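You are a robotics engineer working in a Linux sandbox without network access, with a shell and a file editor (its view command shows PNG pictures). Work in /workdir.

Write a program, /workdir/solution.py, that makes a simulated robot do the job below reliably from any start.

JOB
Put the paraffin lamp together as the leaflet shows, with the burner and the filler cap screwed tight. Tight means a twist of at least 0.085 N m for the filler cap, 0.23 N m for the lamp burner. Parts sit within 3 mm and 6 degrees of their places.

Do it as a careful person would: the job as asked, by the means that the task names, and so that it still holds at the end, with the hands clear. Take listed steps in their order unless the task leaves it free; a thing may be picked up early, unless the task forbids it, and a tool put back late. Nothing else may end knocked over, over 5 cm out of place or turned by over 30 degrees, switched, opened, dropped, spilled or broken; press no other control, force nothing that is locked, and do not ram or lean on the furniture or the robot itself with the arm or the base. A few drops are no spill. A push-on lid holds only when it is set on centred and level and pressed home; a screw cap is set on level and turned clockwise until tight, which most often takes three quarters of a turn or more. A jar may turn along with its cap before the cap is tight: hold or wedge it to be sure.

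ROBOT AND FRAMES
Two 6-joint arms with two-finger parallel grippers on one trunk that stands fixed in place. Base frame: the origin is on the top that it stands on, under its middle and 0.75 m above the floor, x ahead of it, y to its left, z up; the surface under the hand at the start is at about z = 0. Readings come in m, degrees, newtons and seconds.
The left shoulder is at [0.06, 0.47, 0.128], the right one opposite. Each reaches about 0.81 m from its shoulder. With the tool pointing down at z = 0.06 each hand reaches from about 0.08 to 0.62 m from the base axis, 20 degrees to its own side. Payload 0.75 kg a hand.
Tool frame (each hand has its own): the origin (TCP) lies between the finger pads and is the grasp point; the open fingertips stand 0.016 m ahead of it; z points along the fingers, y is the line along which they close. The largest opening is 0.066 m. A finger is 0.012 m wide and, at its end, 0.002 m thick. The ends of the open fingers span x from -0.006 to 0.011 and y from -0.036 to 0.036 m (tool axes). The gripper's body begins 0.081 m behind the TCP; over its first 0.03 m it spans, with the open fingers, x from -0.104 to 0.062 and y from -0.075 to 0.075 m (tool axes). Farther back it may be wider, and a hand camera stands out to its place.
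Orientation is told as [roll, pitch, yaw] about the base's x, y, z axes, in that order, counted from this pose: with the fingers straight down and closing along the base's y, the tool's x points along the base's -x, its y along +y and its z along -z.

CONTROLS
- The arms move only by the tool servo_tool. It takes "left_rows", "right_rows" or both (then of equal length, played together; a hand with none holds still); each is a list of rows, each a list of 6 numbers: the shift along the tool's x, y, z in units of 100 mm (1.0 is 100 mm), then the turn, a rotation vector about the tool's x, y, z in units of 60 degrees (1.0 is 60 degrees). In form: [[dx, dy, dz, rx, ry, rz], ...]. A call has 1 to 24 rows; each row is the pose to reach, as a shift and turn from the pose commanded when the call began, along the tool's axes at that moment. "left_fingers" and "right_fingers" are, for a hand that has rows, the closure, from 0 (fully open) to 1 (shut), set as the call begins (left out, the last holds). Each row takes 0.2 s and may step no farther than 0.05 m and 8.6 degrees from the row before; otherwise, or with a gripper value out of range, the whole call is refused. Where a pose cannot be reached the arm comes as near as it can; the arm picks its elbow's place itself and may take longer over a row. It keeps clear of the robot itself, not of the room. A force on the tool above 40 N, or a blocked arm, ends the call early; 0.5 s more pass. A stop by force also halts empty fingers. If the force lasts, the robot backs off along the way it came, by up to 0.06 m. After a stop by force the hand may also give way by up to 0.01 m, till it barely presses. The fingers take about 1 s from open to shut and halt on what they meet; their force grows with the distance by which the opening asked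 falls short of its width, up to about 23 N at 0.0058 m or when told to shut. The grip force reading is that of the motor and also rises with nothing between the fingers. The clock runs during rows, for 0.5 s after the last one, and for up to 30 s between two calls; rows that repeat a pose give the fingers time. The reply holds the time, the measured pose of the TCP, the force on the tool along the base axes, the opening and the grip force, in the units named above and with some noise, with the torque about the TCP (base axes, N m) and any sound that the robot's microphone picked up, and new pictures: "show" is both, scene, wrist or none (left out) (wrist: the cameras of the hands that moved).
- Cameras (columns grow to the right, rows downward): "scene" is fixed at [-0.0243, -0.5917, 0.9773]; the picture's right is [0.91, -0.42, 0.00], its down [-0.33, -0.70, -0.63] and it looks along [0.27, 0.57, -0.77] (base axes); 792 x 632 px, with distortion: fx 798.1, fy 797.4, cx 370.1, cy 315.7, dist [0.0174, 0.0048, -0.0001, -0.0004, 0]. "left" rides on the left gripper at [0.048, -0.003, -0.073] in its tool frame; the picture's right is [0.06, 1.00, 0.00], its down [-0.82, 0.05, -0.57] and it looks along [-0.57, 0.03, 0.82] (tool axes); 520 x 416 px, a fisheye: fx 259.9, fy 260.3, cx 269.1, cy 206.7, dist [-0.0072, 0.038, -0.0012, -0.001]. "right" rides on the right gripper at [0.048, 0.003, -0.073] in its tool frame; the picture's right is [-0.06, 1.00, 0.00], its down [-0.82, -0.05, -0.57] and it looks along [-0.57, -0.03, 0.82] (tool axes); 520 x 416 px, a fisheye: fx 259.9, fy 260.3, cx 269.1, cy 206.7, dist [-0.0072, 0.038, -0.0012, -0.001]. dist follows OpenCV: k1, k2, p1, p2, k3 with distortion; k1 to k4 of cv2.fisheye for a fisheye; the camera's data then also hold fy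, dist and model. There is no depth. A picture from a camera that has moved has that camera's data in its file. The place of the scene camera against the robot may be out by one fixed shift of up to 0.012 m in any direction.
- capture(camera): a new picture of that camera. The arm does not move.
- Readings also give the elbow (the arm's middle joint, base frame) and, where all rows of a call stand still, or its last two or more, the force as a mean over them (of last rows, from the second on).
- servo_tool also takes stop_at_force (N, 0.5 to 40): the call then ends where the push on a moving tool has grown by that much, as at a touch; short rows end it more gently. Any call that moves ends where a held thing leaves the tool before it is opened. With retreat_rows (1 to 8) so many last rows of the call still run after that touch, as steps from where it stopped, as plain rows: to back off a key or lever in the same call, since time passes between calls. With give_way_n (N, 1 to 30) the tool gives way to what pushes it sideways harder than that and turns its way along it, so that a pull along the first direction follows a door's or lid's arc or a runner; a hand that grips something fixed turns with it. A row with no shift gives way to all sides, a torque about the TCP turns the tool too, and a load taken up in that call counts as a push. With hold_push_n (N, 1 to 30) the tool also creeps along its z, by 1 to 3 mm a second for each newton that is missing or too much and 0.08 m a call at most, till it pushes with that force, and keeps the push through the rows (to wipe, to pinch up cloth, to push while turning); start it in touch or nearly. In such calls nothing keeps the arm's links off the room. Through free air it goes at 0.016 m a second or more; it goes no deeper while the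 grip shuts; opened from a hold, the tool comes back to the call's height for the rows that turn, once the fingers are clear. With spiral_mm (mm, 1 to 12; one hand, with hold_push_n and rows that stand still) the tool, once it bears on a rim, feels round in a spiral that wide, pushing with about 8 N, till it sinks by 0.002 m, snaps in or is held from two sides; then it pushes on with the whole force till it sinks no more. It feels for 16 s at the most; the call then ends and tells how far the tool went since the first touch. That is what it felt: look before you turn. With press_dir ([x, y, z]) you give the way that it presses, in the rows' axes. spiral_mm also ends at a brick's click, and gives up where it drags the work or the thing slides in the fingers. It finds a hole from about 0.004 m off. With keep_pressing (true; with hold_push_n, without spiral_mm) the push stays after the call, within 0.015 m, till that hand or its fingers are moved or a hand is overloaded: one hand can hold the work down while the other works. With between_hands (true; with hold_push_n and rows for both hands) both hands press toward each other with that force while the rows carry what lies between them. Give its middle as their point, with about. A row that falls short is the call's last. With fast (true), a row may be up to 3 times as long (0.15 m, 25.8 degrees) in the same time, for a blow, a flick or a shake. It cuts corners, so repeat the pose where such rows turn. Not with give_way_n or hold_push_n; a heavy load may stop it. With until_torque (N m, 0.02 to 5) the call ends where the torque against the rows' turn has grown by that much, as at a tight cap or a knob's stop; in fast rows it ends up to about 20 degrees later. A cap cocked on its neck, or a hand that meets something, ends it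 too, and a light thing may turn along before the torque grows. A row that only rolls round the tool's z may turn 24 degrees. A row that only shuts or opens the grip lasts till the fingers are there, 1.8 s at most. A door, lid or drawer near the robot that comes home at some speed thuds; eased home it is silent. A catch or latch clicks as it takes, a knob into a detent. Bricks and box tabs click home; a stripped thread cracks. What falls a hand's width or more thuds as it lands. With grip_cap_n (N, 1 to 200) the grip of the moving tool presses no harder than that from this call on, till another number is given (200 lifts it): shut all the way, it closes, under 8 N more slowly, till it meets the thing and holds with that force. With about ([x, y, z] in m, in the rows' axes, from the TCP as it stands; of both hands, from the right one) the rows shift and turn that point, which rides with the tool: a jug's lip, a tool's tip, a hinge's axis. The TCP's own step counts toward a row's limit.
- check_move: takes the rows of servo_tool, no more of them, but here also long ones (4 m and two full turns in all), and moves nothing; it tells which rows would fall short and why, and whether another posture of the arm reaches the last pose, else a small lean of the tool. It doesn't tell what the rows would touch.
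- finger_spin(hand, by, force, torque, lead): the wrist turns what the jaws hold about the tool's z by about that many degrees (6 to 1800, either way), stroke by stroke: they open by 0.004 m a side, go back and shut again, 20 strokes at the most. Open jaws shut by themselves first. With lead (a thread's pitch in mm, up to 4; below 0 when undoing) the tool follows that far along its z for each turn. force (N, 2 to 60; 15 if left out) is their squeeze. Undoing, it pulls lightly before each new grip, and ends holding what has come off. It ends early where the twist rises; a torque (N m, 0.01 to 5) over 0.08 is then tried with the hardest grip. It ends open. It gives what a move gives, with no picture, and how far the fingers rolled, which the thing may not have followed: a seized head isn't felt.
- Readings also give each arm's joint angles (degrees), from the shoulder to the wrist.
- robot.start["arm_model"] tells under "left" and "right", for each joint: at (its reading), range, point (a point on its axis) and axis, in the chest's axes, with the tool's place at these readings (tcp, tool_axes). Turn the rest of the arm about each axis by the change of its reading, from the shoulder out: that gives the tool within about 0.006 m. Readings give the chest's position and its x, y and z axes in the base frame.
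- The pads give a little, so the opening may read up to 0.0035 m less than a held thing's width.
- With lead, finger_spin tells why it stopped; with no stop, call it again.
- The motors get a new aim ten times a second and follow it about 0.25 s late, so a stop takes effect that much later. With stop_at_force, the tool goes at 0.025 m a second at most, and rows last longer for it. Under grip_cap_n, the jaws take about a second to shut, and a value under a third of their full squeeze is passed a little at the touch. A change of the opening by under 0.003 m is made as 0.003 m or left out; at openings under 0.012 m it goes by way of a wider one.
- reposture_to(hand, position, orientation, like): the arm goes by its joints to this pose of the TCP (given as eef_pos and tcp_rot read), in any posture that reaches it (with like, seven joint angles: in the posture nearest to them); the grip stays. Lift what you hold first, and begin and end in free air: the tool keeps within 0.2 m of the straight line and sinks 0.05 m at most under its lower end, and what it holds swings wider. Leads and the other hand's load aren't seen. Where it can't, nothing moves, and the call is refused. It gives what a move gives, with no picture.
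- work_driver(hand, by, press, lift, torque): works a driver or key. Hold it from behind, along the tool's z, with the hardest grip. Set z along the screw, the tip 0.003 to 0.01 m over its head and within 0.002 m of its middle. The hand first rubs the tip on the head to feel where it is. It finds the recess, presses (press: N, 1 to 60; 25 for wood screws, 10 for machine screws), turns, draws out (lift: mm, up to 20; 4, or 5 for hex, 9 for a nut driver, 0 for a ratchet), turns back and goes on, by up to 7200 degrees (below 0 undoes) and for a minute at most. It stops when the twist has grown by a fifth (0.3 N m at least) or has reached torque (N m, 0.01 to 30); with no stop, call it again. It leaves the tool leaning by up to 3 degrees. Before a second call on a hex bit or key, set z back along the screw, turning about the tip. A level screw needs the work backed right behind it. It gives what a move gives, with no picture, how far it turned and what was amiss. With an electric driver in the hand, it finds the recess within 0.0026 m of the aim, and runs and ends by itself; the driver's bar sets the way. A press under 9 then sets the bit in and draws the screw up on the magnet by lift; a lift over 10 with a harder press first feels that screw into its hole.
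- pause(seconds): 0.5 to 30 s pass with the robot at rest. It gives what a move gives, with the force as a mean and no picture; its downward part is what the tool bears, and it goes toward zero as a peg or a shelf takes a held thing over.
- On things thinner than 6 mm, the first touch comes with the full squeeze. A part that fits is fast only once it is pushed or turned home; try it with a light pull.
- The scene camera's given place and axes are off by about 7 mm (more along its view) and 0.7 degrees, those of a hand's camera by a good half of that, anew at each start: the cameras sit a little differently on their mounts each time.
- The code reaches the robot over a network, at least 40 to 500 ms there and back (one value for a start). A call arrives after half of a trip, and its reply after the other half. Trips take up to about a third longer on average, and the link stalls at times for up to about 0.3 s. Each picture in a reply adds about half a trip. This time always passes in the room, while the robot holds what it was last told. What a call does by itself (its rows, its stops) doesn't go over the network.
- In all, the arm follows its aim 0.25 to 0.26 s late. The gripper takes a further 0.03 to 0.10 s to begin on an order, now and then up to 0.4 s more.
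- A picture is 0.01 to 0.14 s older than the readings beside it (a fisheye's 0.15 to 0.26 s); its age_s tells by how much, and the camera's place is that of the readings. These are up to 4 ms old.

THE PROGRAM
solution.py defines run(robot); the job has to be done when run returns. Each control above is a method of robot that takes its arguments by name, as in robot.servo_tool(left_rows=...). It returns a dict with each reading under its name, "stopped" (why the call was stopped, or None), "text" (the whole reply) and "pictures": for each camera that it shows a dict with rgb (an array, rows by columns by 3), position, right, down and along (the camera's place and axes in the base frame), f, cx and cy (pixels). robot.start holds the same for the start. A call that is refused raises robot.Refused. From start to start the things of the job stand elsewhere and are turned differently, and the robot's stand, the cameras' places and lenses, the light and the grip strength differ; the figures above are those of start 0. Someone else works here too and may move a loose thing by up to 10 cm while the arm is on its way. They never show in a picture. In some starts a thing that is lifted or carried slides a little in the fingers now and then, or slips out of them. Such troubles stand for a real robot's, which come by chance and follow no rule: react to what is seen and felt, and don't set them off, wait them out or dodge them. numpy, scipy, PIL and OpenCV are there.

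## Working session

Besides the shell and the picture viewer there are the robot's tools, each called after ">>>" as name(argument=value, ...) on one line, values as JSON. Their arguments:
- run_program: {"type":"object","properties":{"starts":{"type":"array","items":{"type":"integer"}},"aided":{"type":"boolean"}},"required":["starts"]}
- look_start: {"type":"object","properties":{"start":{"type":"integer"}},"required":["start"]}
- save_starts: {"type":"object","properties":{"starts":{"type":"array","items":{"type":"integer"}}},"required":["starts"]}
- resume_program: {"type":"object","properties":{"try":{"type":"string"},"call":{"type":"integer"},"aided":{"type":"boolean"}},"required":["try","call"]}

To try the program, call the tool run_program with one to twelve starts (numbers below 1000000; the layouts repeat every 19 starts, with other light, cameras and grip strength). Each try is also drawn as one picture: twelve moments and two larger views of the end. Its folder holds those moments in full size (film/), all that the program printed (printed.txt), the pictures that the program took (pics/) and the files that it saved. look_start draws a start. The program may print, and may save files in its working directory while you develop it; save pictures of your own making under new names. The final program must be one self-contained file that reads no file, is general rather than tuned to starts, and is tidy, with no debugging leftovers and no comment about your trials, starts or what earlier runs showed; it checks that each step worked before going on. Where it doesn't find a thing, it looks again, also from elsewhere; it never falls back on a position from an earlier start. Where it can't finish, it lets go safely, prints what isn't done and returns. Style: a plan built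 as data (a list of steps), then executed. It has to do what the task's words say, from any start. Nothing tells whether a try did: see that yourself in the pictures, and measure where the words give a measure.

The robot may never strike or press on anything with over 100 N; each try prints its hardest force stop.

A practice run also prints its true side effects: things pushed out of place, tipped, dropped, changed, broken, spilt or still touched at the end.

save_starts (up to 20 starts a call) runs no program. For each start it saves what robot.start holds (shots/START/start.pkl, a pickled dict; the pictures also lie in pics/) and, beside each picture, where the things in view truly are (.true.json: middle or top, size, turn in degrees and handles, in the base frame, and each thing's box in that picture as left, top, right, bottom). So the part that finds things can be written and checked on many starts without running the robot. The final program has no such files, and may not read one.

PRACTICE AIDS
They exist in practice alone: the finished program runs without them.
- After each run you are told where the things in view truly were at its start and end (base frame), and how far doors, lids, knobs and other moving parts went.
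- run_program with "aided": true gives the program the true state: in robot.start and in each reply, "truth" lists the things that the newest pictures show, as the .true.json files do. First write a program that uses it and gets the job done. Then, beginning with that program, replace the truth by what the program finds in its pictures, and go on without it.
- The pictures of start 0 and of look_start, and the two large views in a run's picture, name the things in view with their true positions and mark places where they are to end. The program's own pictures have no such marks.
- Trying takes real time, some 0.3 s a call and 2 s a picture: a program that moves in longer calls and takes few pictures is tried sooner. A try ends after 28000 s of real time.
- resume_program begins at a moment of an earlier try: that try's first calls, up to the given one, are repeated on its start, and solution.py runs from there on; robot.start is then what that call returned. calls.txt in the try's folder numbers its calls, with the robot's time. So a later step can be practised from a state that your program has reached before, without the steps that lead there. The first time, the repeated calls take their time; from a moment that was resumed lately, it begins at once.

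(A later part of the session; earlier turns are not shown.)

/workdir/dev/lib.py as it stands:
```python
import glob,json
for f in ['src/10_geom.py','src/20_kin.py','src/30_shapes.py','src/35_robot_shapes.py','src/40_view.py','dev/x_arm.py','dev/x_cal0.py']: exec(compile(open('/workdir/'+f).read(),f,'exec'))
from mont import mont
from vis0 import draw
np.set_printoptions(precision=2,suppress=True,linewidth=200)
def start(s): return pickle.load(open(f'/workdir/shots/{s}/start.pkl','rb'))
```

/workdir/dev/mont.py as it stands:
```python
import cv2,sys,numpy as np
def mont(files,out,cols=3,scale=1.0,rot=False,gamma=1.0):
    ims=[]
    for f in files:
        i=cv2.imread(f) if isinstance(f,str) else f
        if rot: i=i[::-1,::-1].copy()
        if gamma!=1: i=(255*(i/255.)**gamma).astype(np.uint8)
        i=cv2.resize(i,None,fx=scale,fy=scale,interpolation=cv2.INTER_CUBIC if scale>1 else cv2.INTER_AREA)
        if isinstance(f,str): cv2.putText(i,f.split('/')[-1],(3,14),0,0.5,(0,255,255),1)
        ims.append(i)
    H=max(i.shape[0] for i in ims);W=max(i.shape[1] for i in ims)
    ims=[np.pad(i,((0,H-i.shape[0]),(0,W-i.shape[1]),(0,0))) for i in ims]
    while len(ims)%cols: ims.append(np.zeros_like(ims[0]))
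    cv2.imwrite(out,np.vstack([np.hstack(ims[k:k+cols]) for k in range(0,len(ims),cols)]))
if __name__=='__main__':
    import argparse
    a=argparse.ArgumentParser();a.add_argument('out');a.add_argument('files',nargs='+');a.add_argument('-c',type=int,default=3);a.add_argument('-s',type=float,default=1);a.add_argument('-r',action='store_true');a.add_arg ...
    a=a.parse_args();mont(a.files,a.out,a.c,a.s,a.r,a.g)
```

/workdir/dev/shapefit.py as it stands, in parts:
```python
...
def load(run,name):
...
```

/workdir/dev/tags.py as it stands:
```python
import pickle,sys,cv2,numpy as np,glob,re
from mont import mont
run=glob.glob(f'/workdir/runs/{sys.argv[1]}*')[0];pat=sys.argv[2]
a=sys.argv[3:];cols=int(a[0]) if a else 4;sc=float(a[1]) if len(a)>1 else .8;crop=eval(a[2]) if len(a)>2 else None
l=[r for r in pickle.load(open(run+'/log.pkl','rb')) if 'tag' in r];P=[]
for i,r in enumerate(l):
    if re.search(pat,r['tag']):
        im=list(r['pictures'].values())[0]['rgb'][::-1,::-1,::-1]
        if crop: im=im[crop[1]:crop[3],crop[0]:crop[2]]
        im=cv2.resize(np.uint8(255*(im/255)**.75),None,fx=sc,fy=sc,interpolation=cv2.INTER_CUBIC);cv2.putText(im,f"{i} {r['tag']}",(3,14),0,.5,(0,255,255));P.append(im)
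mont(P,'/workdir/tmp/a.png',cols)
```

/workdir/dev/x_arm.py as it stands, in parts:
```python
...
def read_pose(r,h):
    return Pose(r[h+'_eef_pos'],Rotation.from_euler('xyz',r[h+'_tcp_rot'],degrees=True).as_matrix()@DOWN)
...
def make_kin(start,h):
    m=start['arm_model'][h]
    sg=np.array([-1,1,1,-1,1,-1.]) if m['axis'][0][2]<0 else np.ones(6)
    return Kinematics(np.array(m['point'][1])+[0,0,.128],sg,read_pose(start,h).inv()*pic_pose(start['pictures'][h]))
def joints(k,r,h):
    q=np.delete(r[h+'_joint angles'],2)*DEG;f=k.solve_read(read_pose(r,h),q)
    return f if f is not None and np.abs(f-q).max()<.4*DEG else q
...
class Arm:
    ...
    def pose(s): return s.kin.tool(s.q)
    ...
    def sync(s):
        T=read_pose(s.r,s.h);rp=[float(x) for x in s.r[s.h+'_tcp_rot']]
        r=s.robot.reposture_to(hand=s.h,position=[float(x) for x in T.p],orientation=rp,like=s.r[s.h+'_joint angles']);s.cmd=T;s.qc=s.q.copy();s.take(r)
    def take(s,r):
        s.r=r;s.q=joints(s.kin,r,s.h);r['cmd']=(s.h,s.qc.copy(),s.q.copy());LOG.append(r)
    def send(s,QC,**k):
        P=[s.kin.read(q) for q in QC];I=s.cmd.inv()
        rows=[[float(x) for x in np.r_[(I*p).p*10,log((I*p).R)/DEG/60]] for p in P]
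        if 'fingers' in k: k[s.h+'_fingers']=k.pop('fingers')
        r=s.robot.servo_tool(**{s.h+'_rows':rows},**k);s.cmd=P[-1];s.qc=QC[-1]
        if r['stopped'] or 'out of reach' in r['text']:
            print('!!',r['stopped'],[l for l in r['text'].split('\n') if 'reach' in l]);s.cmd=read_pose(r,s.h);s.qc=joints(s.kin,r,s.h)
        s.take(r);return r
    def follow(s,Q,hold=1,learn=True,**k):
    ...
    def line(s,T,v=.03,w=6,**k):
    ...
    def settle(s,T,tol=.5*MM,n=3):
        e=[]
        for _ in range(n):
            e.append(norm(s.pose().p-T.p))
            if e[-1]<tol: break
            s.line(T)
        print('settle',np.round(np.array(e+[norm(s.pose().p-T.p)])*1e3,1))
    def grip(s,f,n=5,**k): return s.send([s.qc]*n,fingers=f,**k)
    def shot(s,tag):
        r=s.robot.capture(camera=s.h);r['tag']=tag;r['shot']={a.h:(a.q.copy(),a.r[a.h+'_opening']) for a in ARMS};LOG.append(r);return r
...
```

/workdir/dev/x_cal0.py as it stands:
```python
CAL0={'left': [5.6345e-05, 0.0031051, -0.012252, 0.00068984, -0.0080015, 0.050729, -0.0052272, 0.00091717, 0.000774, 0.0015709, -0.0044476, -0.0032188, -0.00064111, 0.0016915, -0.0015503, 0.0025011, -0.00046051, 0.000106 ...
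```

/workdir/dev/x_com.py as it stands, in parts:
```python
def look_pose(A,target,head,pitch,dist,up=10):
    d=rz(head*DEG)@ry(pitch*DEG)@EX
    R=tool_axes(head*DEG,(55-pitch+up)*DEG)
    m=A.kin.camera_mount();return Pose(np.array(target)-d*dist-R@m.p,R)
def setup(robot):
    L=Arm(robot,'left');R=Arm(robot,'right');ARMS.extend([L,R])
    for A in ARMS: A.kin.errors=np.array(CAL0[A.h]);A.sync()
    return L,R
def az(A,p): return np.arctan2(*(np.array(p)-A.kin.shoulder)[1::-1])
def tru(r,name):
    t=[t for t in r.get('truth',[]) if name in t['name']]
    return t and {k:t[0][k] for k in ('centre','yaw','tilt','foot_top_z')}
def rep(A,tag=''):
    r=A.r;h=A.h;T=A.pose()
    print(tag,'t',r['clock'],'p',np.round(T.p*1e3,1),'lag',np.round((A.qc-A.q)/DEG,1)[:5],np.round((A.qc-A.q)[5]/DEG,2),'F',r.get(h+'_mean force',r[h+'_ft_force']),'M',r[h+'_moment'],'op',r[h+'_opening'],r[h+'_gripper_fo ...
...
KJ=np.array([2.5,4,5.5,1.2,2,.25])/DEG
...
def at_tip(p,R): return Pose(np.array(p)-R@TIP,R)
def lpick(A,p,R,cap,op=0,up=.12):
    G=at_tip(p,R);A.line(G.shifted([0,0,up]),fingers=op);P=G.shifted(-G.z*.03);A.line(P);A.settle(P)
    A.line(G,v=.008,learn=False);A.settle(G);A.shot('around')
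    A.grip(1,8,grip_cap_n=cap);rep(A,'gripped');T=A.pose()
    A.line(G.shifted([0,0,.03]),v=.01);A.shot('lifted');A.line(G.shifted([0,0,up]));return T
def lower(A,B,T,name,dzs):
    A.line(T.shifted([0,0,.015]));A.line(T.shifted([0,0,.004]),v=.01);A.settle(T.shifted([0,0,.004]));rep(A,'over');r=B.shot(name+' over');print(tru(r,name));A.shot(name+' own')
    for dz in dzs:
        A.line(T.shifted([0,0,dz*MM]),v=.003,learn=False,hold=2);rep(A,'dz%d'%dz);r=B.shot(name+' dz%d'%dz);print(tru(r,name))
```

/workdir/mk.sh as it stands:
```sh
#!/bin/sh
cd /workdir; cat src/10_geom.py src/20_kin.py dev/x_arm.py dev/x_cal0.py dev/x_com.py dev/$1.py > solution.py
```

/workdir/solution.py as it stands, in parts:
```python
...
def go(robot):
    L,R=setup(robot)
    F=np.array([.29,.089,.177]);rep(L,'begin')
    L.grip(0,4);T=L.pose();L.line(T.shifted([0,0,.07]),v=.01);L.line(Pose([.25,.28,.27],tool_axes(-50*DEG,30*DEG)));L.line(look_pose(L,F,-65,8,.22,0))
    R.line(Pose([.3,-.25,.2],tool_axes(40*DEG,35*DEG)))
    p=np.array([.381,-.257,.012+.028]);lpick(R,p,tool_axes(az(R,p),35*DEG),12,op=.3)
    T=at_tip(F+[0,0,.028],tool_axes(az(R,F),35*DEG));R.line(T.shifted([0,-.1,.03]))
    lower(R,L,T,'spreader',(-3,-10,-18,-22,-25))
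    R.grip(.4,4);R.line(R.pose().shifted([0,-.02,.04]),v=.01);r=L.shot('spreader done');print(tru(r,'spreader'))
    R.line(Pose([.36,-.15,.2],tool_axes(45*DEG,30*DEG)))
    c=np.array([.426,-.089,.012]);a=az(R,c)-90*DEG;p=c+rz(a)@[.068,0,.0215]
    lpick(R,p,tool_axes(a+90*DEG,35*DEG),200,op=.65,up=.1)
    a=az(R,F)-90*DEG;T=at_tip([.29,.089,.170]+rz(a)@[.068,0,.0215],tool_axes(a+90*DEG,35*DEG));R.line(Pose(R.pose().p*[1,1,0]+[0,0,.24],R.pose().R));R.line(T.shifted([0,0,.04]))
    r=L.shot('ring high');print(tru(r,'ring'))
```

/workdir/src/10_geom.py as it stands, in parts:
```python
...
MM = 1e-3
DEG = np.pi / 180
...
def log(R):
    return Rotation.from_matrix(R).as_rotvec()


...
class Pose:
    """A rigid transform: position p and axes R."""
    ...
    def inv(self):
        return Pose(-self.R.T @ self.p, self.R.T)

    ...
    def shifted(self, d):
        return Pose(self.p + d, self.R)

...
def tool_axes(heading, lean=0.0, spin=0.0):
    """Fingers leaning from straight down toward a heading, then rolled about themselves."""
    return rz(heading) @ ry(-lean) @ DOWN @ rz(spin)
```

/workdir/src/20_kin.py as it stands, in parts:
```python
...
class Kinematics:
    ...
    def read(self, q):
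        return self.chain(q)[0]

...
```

```bash
cd /workdir && cut -c1-200 runs/015_start0/printed.txt | grep -v settle | head -8; tail -2 runs/015_start0/calls.txt; cd dev; python3 tags.py 015 'around|lifted|over|own|done|high' 4 .85
```

```text
begin t 612.5 p [289.7  89.9 174. ] lag [-0. -0.  0.  0. -0.] 0.1 F [-1.2, 1.3, 7.6] M [-0.16, -0.27, 0.06] op 0.0568 21.5 j6 -72.3  []
gripped t 640.7 p [ 377.4 -260.5   51.9] lag [-0.1 -0.1 -0.1  0.4 -0.1] -0.63 F [-1.28, 0.01, 3.22] M [0.05, -0.14, 0.0] op 0.0229 10.6 j6 -1.9  []
over t 653.3 p [288.1  84.4 221.4] lag [-0.2 -2.5  0.5  0.5 -0.8] -0.59 F [5.3, 14.0, 4.3] M [-0.17, 0.07, -0.02] op 0.0229 10.3 j6 -2.2  []
{'centre': [0.29, 0.088, 0.194], 'yaw': 147.0, 'tilt': 0, 'foot_top_z': [0.177, 0.212]}
dz-3 t 655.3 p [288.1  84.6 213.8] lag [-0.2 -2.5  0.4  0.4 -0.6] -0.52 F [5.12, 14.43, 3.97] M [-0.16, 0.09, -0.04] op 0.0229 10.4 j6 -2.4  []
{'centre': [0.29, 0.089, 0.187], 'yaw': 147.0, 'tilt': 0, 'foot_top_z': [0.169, 0.205]}
dz-10 t 657.2 p [287.7  84.3 206.5] lag [-0.3 -2.4  0.2  0.5 -0.5] -0.69 F [5.37, 14.83, 3.87] M [-0.15, 0.06, -0.01] op 0.0229 10.5 j6 -2.2  []
{'centre': [0.29, 0.088, 0.18], 'yaw': 147.0, 'tilt': 0, 'foot_top_z': [0.162, 0.197]}
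489 692.3 s servo_tool
490 692.4 s capture
```

View /workdir/tmp/a.png

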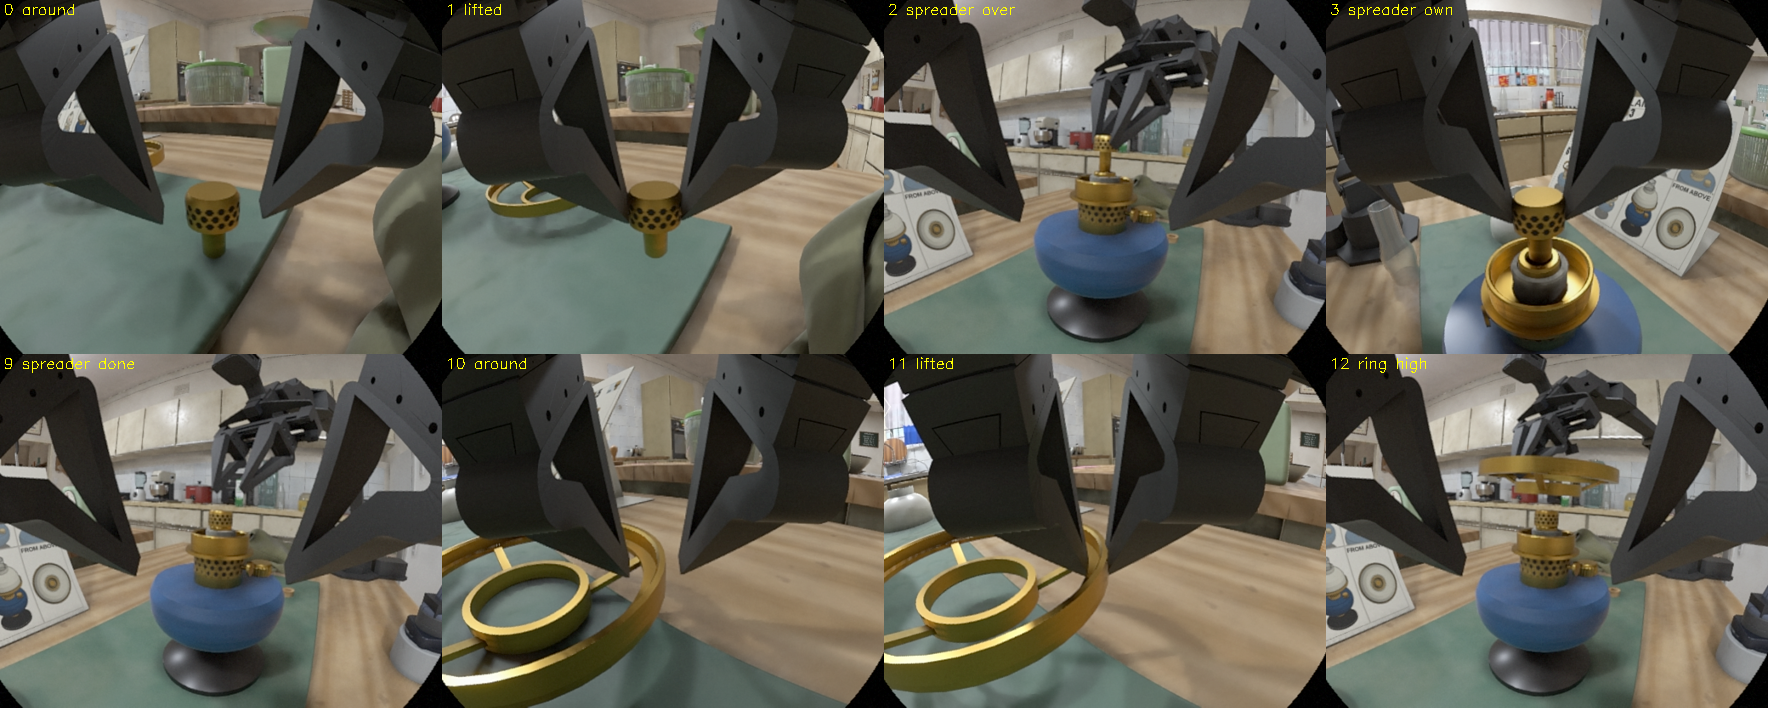

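```bash
cd /workdir && cat > dev/t13.py <<'EOF'
from lib import *
l=pickle.load(open('runs/015_start0/log.pkl','rb'))
for i,r in enumerate(l):
    if 'cmd' in r and r['cmd'][0]=='right' and 20<i<48: print(i,r['cmd'][1]/DEG,r['cmd'][2]/DEG,'reach' in r['text'])
print(start(0)['arm_model']['right']['range'])
EOF
python3 dev/t13.py
```

```text
21 [67.59 25.86 58.71  0.57 58.93 -2.28] [67.48 26.03 59.78  0.52 58.79 -2.16] False
22 [67.21 23.56 61.88  0.96 56.36 -2.75] [67.45 26.08 61.2   0.55 57.32 -2.21] False
23 [67.2  23.53 62.18  1.01 56.06 -2.79] [67.42 26.   61.58  0.57 57.01 -2.25] False
24 [67.19 23.52 62.43  1.06 55.88 -2.83] [67.43 25.98 61.97  0.56 56.65 -2.24] False
27 [67.18 23.48 63.84  1.11 54.55 -2.87] [67.41 25.97 63.43  0.71 55.2  -2.35] False
29 [67.18 23.48 65.18  1.12 53.22 -2.88] [67.47 25.87 64.98  0.61 53.74 -2.18] False
31 [67.19 25.73 66.63  1.12 51.72 -2.89] [67.41 25.82 66.45  0.82 51.63 -2.36] False
33 [67.19 25.77 67.33  0.88 51.42 -2.89] [67.37 25.66 66.95  1.   50.99 -2.5 ] False
35 [67.19 25.81 67.84  0.88 50.87 -2.55] [67.33 25.48 67.88  1.21 49.75 -2.67] False
37 [67.32 25.49 67.85  1.22 49.77 -2.69] [67.32 25.49 67.85  1.22 49.77 -2.69] True
38 [66.14 18.86 66.53  2.2  54.57 -4.26] [65.88 19.29 72.01  2.75 49.78 -4.75] False
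40 [ 47.29  -4.14 104.68  -1.18  47.92   0.59] [ 46.48  -2.7  107.79   0.39  43.82  -1.07] False
41 [ 37.02  14.24  94.09   9.32  35.84 -17.34] [ 36.55  14.59  97.4   12.15  32.28 -20.08] False
42 [ 36.69  17.36 105.6   14.73  22.2  -23.76] [ 36.16  18.45 107.01  21.48  19.02 -30.66] False
43 [ 37.08  15.16 104.4   14.19  22.94 -23.12] [ 36.26  18.21 106.99  20.12  19.28 -29.36] False
44 [ 37.08  14.86 104.27  13.89  23.24 -22.82] [ 36.29  18.06 106.69  19.61  19.8  -28.72] False
45 [ 37.07  14.56 103.97  13.59  23.54 -22.52] [ 36.28  17.71 106.39  19.32  20.35 -28.46] False
46 [ 37.48  21.58 100.75  14.26  21.09 -23.01] [ 36.92  22.63 103.    19.94  17.86 -28.6 ] False
47 [ 37.16  21.58 100.75  14.26  21.53 -23.01] [ 36.8   22.77 102.82  19.9   18.23 -28.91] False
[[-175.0, 175.0], [-104.0, 70.0], [0.0, 0.0], [2.0, 178.0], [-175.0, 175.0], [-105.0, 126.0], [-175.0, 175.0]]
```

```bash
cd /workdir && cat > dev/t13.py <<'EOF'
from lib import *
l=pickle.load(open('runs/015_start0/log.pkl','rb'))
k=make_kin(start(0),'right')
for i,r in enumerate(l):
    if 'cmd' in r and r['cmd'][0]=='right' and 30<i<58:
        d=k.read(r['cmd'][1]).inv()*k.read(r['cmd'][2]);print(i,r['clock'],d.p/MM,log(d.R)/DEG,r['right_eef_pos'],r['right_tcp_rot'],r['right_opening'])
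print(l[37]['text'])
EOF
python3 dev/t13.py
```

```text
31 659.0 [-1.09  1.54  0.11] [ 0.1  -0.17  0.16] [0.289, 0.0864, 0.1989] [-0.7, -36.1, 69.7] 0.0229
33 660.7 [-4.66  2.1  -2.53] [-0.17 -0.92  0.31] [0.289, 0.0865, 0.1982] [-0.6, -36.4, 69.7] 0.0229
35 662.6 [-5.39  2.16 -2.85] [-0.27 -1.42 -0.03] [0.2891, 0.0869, 0.1959] [-0.5, -36.9, 69.7] 0.0229
37 664.2 [0. 0. 0.] [0. 0. 0.] [0.2892, 0.0869, 0.196] [-0.5, -36.9, 69.7] 0.04
38 666.1 [22.37 -1.21 26.29] [-0.2   1.09  0.25] [0.2906, 0.063, 0.2295] [-0.3, -39.0, 69.7] 0.04
40 669.1 [12.29 -1.82 21.91] [-0.73  0.45  0.1 ] [0.361, -0.1516, 0.1814] [-0.2, -31.1, 47.4] 0.04
41 671.2 [14.64  0.54 11.85] [-0.7  -0.28  0.36] [0.4715, -0.137, 0.1311] [-0.8, -36.8, 48.7] 0.0235
42 673.1 [ 5.29 -0.12  9.24] [-0.78 -1.47  0.12] [0.4613, -0.1472, 0.0609] [-0.9, -37.3, 49.0] 0.0235
43 674.1 [26.88 -1.4  24.  ] [-0.79  1.32  0.54] [0.4609, -0.1478, 0.0622] [-1.2, -37.1, 49.1] 0.0235
44 675.2 [27.03 -1.   24.82] [-0.89  1.51  0.63] [0.461, -0.1474, 0.0643] [-1.1, -37.0, 49.0] 0.0235
45 676.2 [27.39 -0.44 24.66] [-1.05  1.68  0.59] [0.4613, -0.1469, 0.0682] [-1.1, -37.1, 49.1] 0.0235
46 677.9 [13.45 -0.71 10.42] [-0.51 -0.47  0.52] [0.4753, -0.1318, 0.0497] [-1.4, -37.9, 49.0] 0.0235
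47 678.9 [12.29  0.88 11.3 ] [-0.62 -0.59  0.02] [0.4757, -0.1325, 0.0488] [-1.5, -37.6, 49.3] 0.0235
48 679.9 [ 3.81 -0.01  9.72] [-0.52 -1.54  0.24] [0.4752, -0.1331, 0.0482] [-1.1, -37.3, 48.8] 0.0235
49 681.0 [ 4.54 -0.18 10.54] [-0.62 -1.6   0.19] [0.4745, -0.1343, 0.0462] [-1.0, -37.0, 48.8] 0.0235
51 683.9 [ 5.79 -0.89 10.65] [-0.56 -1.29  0.67] [0.4744, -0.1355, 0.0454] [-0.7, -36.7, 48.2] 0.0075
52 685.3 [29.13 -1.44 25.98] [-0.66  1.86  0.61] [0.4721, -0.1388, 0.0734] [-1.5, -36.2, 48.8] 0.0072
54 687.4 [26.61  0.18 27.52] [-1.19  1.65  0.29] [0.4701, -0.141, 0.1438] [-1.6, -36.1, 48.8] 0.0072
55 689.4 [24.17 -1.22 28.24] [-0.98  1.79  0.23] [0.4668, -0.1486, 0.2374] [-2.4, -36.4, 48.4] 0.0072
56 692.3 [14.32 -3.25  8.88] [ 0.18 -0.42  0.17] [0.3501, 0.0487, 0.2462] [-2.3, -35.9, 69.2] 0.0072
clock: 664.2
left_eef_pos: [0.2367, 0.2151, 0.1828]
left_tcp_rot: [2.4, -46.0, -69.1]
left_ft_force: [-0.7, -0.1, 0.8]
left_mean force: [-0.52, 0.36, 0.03]
left_moment: [0.04, 0.03, -0.02]
left_opening: 0.0661
left_gripper_force: 0.0
left_joint angles: [46.3, -33.3, 0.0, 140.8, 27.7, 31.2, -40.3]
left_elbow: [-0.02, 0.553, 0.411]
right_eef_pos: [0.2892, 0.0869, 0.196]
right_tcp_rot: [-0.5, -36.9, 69.7]
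right_ft_force: [-0.2, -0.7, -0.8]
right_mean force: [-0.2, -1.1, -0.52]
right_moment: [0.1, 0.0, 0.0]
right_opening: 0.04
right_gripper_force: 0.1
right_joint angles: [67.3, 25.5, 0.0, 67.9, 1.2, 49.8, -2.7]
right_elbow: [0.1299, -0.301, 0.3731]
right hand out of reach, approached as far as the arm can: row 1 (row 1: the arm can't take that pose from this posture; short by 0.0 m and 3.0 degrees)
right joints allow a turn about the tool's z of: [170.0, -170.0]
chest position: [-0.0001, -0.0001, 0.1279]
chest axes: [[1.0, 0.0, 0.0], [0.0, 1.0, 0.0], [0.0, 0.0, 1.0]]
```

```bash
cd /workdir && python3 - <<'EOF'
s=open('dev/x_arm.py').read()
s=s.replace("s.cmd=read_pose(r,s.h);s.qc=joints(s.kin,r,s.h)\n        s.take(r);return r","s.take(r);s.sync();return r\n        s.take(r);return r")
open('dev/x_arm.py','w').write(s)
EOF
cat > dev/x3.py <<'EOF'
def go(robot):
    L,R=setup(robot)
    F=np.array([.29,.089,.177]);rep(R,'begin')
    T=R.pose();R.line(T.shifted([0,0,.002]));R.settle(T.shifted([0,0,.002]));t=tru(L.shot('ring high'),'ring');print(t)
    T=R.pose().shifted(np.r_[F[:2],.170+.016]-t['centre'])
    lower(R,L,T,'ring',(-3,-8,-13,-16,-19))
    R.line(R.pose());R.grip(.6,4);R.line(R.pose().shifted([0,-.01,.04]),v=.01);r=L.shot('ring done');print(tru(r,'ring'))
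    R.line(Pose([.3,-.1,.28],tool_axes(70*DEG,35*DEG)),fingers=0);R.line(look_pose(R,F,75,8,.27,0))
    L.line(Pose([.2,.3,.25],tool_axes(-60*DEG,20*DEG)))
    p=np.array([.145,.314,.134-.02]);lpick(L,p,tool_axes(az(L,p),10*DEG),12,up=.09)
    L.line(Pose([.18,.28,.35],tool_axes(-60*DEG,10*DEG)))
    T=at_tip([.29,.089,.192+.114],tool_axes(az(L,F),10*DEG));L.line(T.shifted([0,0,.02]))
    lower(L,R,T,'chimney',(-8,-18,-25,-32,-37,-40))
    L.line(L.pose());L.grip(0,5);L.line(L.pose().shifted([0,0,.04]),v=.01);r=R.shot('chimney done');print(tru(r,'chimney'))
    L.line(Pose([.25,.3,.3],tool_axes(-40*DEG,25*DEG)))
    p=np.array([.38,.36,.092-.008]);lpick(L,p,tool_axes(az(L,p),25*DEG),200,up=.1)
    L.line(Pose([.27,.3,.40],tool_axes(-45*DEG,25*DEG)))
    T=at_tip([.29,.089,.29+.072],tool_axes(az(L,F),25*DEG));L.line(T.shifted([0,0,.025]))
    lower(L,R,T,'opal',(-20,-50,-80,-100,-110,-116,-120))
    L.line(L.pose());L.grip(0,4);L.line(L.pose().shifted([0,0,.06]),v=.01);r=R.shot('opal done');print(tru(r,'opal'))
    L.line(Pose([.25,.3,.33],tool_axes(-40*DEG,25*DEG)))
EOF
./mk.sh x3
```

```text
(no output)
```

>>> resume_program(try="015_start0", call=490, aided=true)

```text
start 0: the program ran to its end; ended at 826 s after 109 calls; force stops 0; side effects: none; picture: runs/016_start0/film.png
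truly, at the start (base frame, m): round wick middle [0.223, 0.332, 0.039], turned 4.0 degrees; flame spreader middle [0.381, -0.257, 0.03], turned 115.0 degrees; shade ring middle [0.426, -0.089, 0.026], turned 64.0 degrees; lamp chimney middle [0.145, 0.314, 0.067], turned -162.0 degrees; opal lamp shade middle [0.38, 0.36, 0.052], turned -90.0 degrees; filler cap middle [0.224, 0.424, 0.019], turned 106.0 degrees; lamp burner middle [0.252, -0.054, 0.037], turned -79.0 degrees; khaki shorts middle [0.341, -0.424, 0.034], its own corners (two of the hem, then the upper outer ends) [[0.351, -0.378, 0.001], [0.222, -0.387, 0.001], [0.223, -0.491, 0.006], [0.371, -0.517, 0.002]], the middle of its top edge [0.265, -0.444, 0.001], 18% lying open; lamp font middle [0.29, 0.09, 0.095], turned -90.0 degrees; lamp board middle [0.32, 0.09, 0.012], turned -90.0 degrees; paraffin lamp leaflet middle [0.621, 0.318, 0.133], turned -87.0 degrees
truly, at the end (base frame, m): shade ring middle [0.29, 0.089, 0.168], turned 89.0 degrees; lamp chimney middle [0.289, 0.088, 0.221], turned -162.0 degrees; opal lamp shade middle [0.291, 0.089, 0.213], turned -130.0 degrees; filler cap middle [0.255, 0.05, 0.128], turned -145.0 degrees; lamp burner middle [0.289, 0.089, 0.145], turned -95.0 degrees; lamp font middle [0.29, 0.089, 0.095], turned -131.0 degrees; lamp board middle [0.32, 0.09, 0.012], turned -90.0 degrees; khaki shorts middle [0.341, -0.424, 0.034], its own corners (two of the hem, then the upper outer ends) [[0.351, -0.378, 0.001], [0.222, -0.387, 0.001], [0.223, -0.491, 0.006], [0.371, -0.517, 0.002]], the middle of its top edge [0.265, -0.444, 0.001], 18% lying open; paraffin lamp leaflet middle [0.621, 0.318, 0.133], turned -87.0 degrees
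op_z': [0.159, 0.294]}
dz-40 t 767.3 p [290.3  87.9 278.2] lag [ 0.3 -0.3 -0.4 -0.1  0.1] 0.35 F [1.8, -1.76, 4.03] M [0.21, 0.12, -0.04] op 0.0386 10.6 j6 -3.7  []
{'centre': [0.29, 0.088, 0.222], 'yaw': -162.0, 'tilt': 1, 'foot_top_z': [0.154, 0.29]}
{'centre': [0.289, 0.089, 0.221], 'yaw': -162.0, 'tilt': 0, 'foot_top_z': [0.154, 0.288]}
settle [2.7 1.3 2.  1.1]
settle [1.2 0.3 0.3]
gripped t 788.1 p [377.4 361.1  97.5] lag [ 0.1 -0.1 -0.6  0.  -0.1] 0.04 F [-3.55, 2.4, 1.44] M [0.22, 0.19, 0.11] op 0.0583 23.1 j6 -3.4  []
settle [1.5 0.5 0.5]
over t 800.3 p [288.8  91.4 378.8] lag [ 0.1 -2.5  0.1  0.  -0.5] 0.26 F [7.7, -10.8, 7.8] M [0.21, 0.17, -0.04] op 0.0583 22.8 j6 -3.7  []
{'centre': [0.291, 0.088, 0.333], 'yaw': -130.0, 'tilt': 0, 'foot_top_z': [0.292, 0.373]}
dz-20 t 803.4 p [288.2  91.7 355.2] lag [ 0.1 -2.2 -0.1  0.  -0.2] 0.25 F [6.71, -9.58, 6.61] M [0.22, 0.16, -0.03] op 0.0583 23.0 j6 -3.7  []
{'centre': [0.291, 0.088, 0.309], 'yaw': -130.0, 'tilt': 0, 'foot_top_z': [0.269, 0.35]}
dz-50 t 806.8 p [288.2  91.6 324.8] lag [ 0.  -2.3 -0.1  0.1 -0.3] 0.22 F [6.3, -9.15, 4.45] M [0.2, 0.14, -0.01] op 0.0583 22.8 j6 -3.7  []
{'centre': [0.29, 0.088, 0.279], 'yaw': -130.0, 'tilt': 0, 'foot_top_z': [0.238, 0.319]}
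dz-80 t 810.1 p [287.4  90.8 294.9] lag [-0.1 -2.3 -0.   0.4 -0.2] -0.31 F [6.34, -9.08, 3.93] M [0.19, 0.13, 0.01] op 0.0583 22.9 j6 -3.6  []
{'centre': [0.29, 0.088, 0.249], 'yaw': -130.0, 'tilt': 0, 'foot_top_z': [0.209, 0.29]}
dz-100 t 812.8 p [288.4  92.4 274.5] lag [-0.2 -2.2 -0.2  0.4 -0.3] -0.13 F [5.47, -9.11, 3.05] M [0.29, 0.09, 0.02] op 0.0583 23.3 j6 -3.8  []
{'centre': [0.291, 0.089, 0.229], 'yaw': -130.0, 'tilt': 0, 'foot_top_z': [0.188, 0.269]}
dz-110 t 814.9 p [288.5  93.2 263.5] lag [-0.1 -0.5 -0.4  0.1 -0.2] 0.14 F [-2.14, 2.23, -2.57] M [-0.19, -0.15, 0.03] op 0.0583 22.8 j6 -4.1  []
{'centre': [0.291, 0.09, 0.218], 'yaw': -130.0, 'tilt': 0, 'foot_top_z': [0.178, 0.258]}
dz-116 t 816.5 p [288.4  92.7 260.8] lag [ 0.3 -0.6  0.3 -0.3 -0.9] 0.52 F [1.58, -0.8, 2.68] M [0.2, 0.16, -0.03] op 0.0583 23.3 j6 -4.1  []
{'centre': [0.291, 0.09, 0.215], 'yaw': -130.0, 'tilt': 0, 'foot_top_z': [0.175, 0.255]}
dz-120 t 818.2 p [288.9  91.6 258.7] lag [ 0.2 -0.6  0.6 -0.3 -0.7] 0.5 F [2.26, -1.75, 10.69] M [0.27, 0.31, -0.11] op 0.0583 23.1 j6 -4.1  []
{'centre': [0.291, 0.089, 0.213], 'yaw': -130.0, 'tilt': 0, 'foot_top_z': [0.173, 0.253]}
{'centre': [0.291, 0.089, 0.213], 'yaw': -130.0, 'tilt': 0, 'foot_top_z': [0.173, 0.253]}
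```

```bash
cd /workdir && cut -c1-170 runs/016_start0/printed.txt | grep -v settle | head -34; tail -2 runs/016_start0/calls.txt; cd dev; python3 tags.py 016 'lifted|over|own|done' 4 .85
```

```text
begin t 697.1 p [350.5  51.7 244.3] lag [ 0.  -0.4 -0.1 -0.1  0. ] 0.07 F [-0.4, -1.5, 1.0] M [0.17, -0.07, -0.02] op 0.0017 22.9 j6 -8.8  []
{'centre': [0.289, 0.081, 0.208], 'yaw': 89.0, 'tilt': 4, 'foot_top_z': [0.186, 0.229]}
over t 707.0 p [350.6  60.7 225. ] lag [ 0.1 -2.8 -0.2 -0.1 -0.1] 0.21 F [9.9, 17.3, 5.5] M [-0.2, 0.03, 0.02] op 0.0017 22.9 j6 -8.7  []
{'centre': [0.29, 0.09, 0.188], 'yaw': 89.0, 'tilt': 5, 'foot_top_z': [0.167, 0.21]}
dz-3 t 709.1 p [351.4  59.5 219.3] lag [-0.2 -2.8 -0.   0.  -0.3] -0.04 F [8.62, 16.55, 4.51] M [-0.19, 0.07, 0.0] op 0.0017 23.0 j6 -8.9  []
{'centre': [0.29, 0.089, 0.184], 'yaw': 89.0, 'tilt': 4, 'foot_top_z': [0.164, 0.204]}
dz-8 t 710.7 p [351.5  59.3 217.4] lag [-0.1 -2.7  0.3 -0.1 -0.6] 0.14 F [7.19, 14.22, 3.62] M [-0.23, 0.02, -0.02] op 0.0017 23.1 j6 -9.1  []
{'centre': [0.29, 0.089, 0.183], 'yaw': 89.0, 'tilt': 3, 'foot_top_z': [0.164, 0.202]}
dz-13 t 712.6 p [351.1  59.4 210.9] lag [ 0.2 -2.7  0.1 -0.3 -0.5] 0.43 F [9.03, 14.87, 3.95] M [-0.18, 0.09, 0.01] op 0.0017 23.6 j6 -9.1  []
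{'centre': [0.29, 0.089, 0.176], 'yaw': 89.0, 'tilt': 3, 'foot_top_z': [0.156, 0.195]}
dz-16 t 714.2 p [351.4  60.2 207.2] lag [ 0.2 -0.5 -0.1 -0.2 -0.1] 0.36 F [2.69, 4.17, 4.34] M [-0.2, 0.07, 0.0] op 0.0017 23.1 j6 -9.0  []
{'centre': [0.29, 0.09, 0.172], 'yaw': 89.0, 'tilt': 3, 'foot_top_z': [0.153, 0.191]}
dz-19 t 715.9 p [351.5  60.1 203.4] lag [ 0.1 -0.5 -0.1 -0.1 -0.1] 0.23 F [2.56, 4.16, 4.58] M [-0.16, 0.08, 0.01] op 0.0017 23.1 j6 -8.9  []
{'centre': [0.29, 0.09, 0.17], 'yaw': 89.0, 'tilt': 2, 'foot_top_z': [0.152, 0.187]}
{'centre': [0.29, 0.089, 0.168], 'yaw': 89.0, 'tilt': 0, 'foot_top_z': [0.154, 0.182]}
gripped t 740.8 p [145.1 314.6 126.1] lag [-0.  -0.4 -0.2 -0.1 -0.1] 0.14 F [2.31, -3.42, 2.83] M [0.23, 0.14, 0.01] op 0.0389 11.1 j6 -5.3  []
over t 754.9 p [290.8  88.4 325.2] lag [ 0.  -0.3 -0.9  0.1  0.2] 0.01 F [-6.0, 9.3, -9.7] M [0.03, -0.02, 0.03] op 0.0389 11.0 j6 -3.7  []
{'centre': [0.291, 0.088, 0.265], 'yaw': -160.0, 'tilt': 1, 'foot_top_z': [0.198, 0.332]}
dz-8 t 757.4 p [290.   88.  311.3] lag [ 0.3 -2.3  0.1  0.  -0.4] -0.03 F [7.29, -11.56, 7.41] M [0.21, 0.09, 0.03] op 0.0389 11.1 j6 -3.3  []
{'centre': [0.29, 0.087, 0.251], 'yaw': -159.0, 'tilt': 1, 'foot_top_z': [0.184, 0.319]}
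dz-18 t 759.4 p [289.9  87.3 301. ] lag [ 0.1 -2.6  0.7 -0.  -0.8] -0.08 F [6.99, -11.05, 6.37] M [0.21, 0.16, 0.01] op 0.0389 11.2 j6 -3.6  []
{'centre': [0.29, 0.087, 0.241], 'yaw': -160.0, 'tilt': 1, 'foot_top_z': [0.174, 0.308]}
dz-25 t 761.3 p [290.   88.3 297.1] lag [-0.1 -2.2  0.6  0.1 -0.7] 0.1 F [5.89, -10.59, 8.47] M [0.17, 0.11, -0.02] op 0.0389 11.3 j6 -3.8  []
{'centre': [0.29, 0.088, 0.237], 'yaw': -160.0, 'tilt': 0, 'foot_top_z': [0.17, 0.304]}
dz-32 t 763.3 p [289.   90.1 296.5] lag [-0.  -1.2  0.3  0.  -0.3] 0.09 F [5.16, -7.66, 11.68] M [0.14, 0.23, -0.07] op 0.0389 10.6 j6 -3.4  []
{'centre': [0.29, 0.088, 0.237], 'yaw': -160.0, 'tilt': 1, 'foot_top_z': [0.169, 0.304]}
dz-37 t 765.6 p [290.8  89.  282.6] lag [ 0.1 -0.1 -0.4 -0.1  0.1] 0.04 F [0.78, -1.67, 3.62] M [0.22, 0.16, 0.06] op 0.0386 10.3 j6 -3.7  []
{'centre': [0.29, 0.089, 0.226], 'yaw': -162.0, 'tilt': 1, 'foot_top_z': [0.159, 0.294]}
dz-40 t 767.3 p [290.3  87.9 278.2] lag [ 0.3 -0.3 -0.4 -0.1  0.1] 0.35 F [1.8, -1.76, 4.03] M [0.21, 0.12, -0.04] op 0.0386 10.6 j6 -3.7  []
{'centre': [0.29, 0.088, 0.222], 'yaw': -162.0, 'tilt': 1, 'foot_top_z': [0.154, 0.29]}
{'centre': [0.289, 0.089, 0.221], 'yaw': -162.0, 'tilt': 0, 'foot_top_z': [0.154, 0.288]}
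gripped t 788.1 p [377.4 361.1  97.5] lag [ 0.1 -0.1 -0.6  0.  -0.1] 0.04 F [-3.55, 2.4, 1.44] M [0.22, 0.19, 0.11] op 0.0583 23.1 j6 -3.4  []
over t 800.3 p [288.8  91.4 378.8] lag [ 0.1 -2.5  0.1  0.  -0.5] 0.26 F [7.7, -10.8, 7.8] M [0.21, 0.17, -0.04] op 0.0583 22.8 j6 -3.7  []
{'centre': [0.291, 0.088, 0.333], 'yaw': -130.0, 'tilt': 0, 'foot_top_z': [0.292, 0.373]}
598 823.3 s capture
599 826.0 s servo_tool
```

View /workdir/tmp/a.png

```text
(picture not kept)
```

```bash
cd /workdir
cd dev; python3 tags.py 015 'around|lifted' 2 2.2 "(0,150,400,416)"
```

```text
(no output)
```

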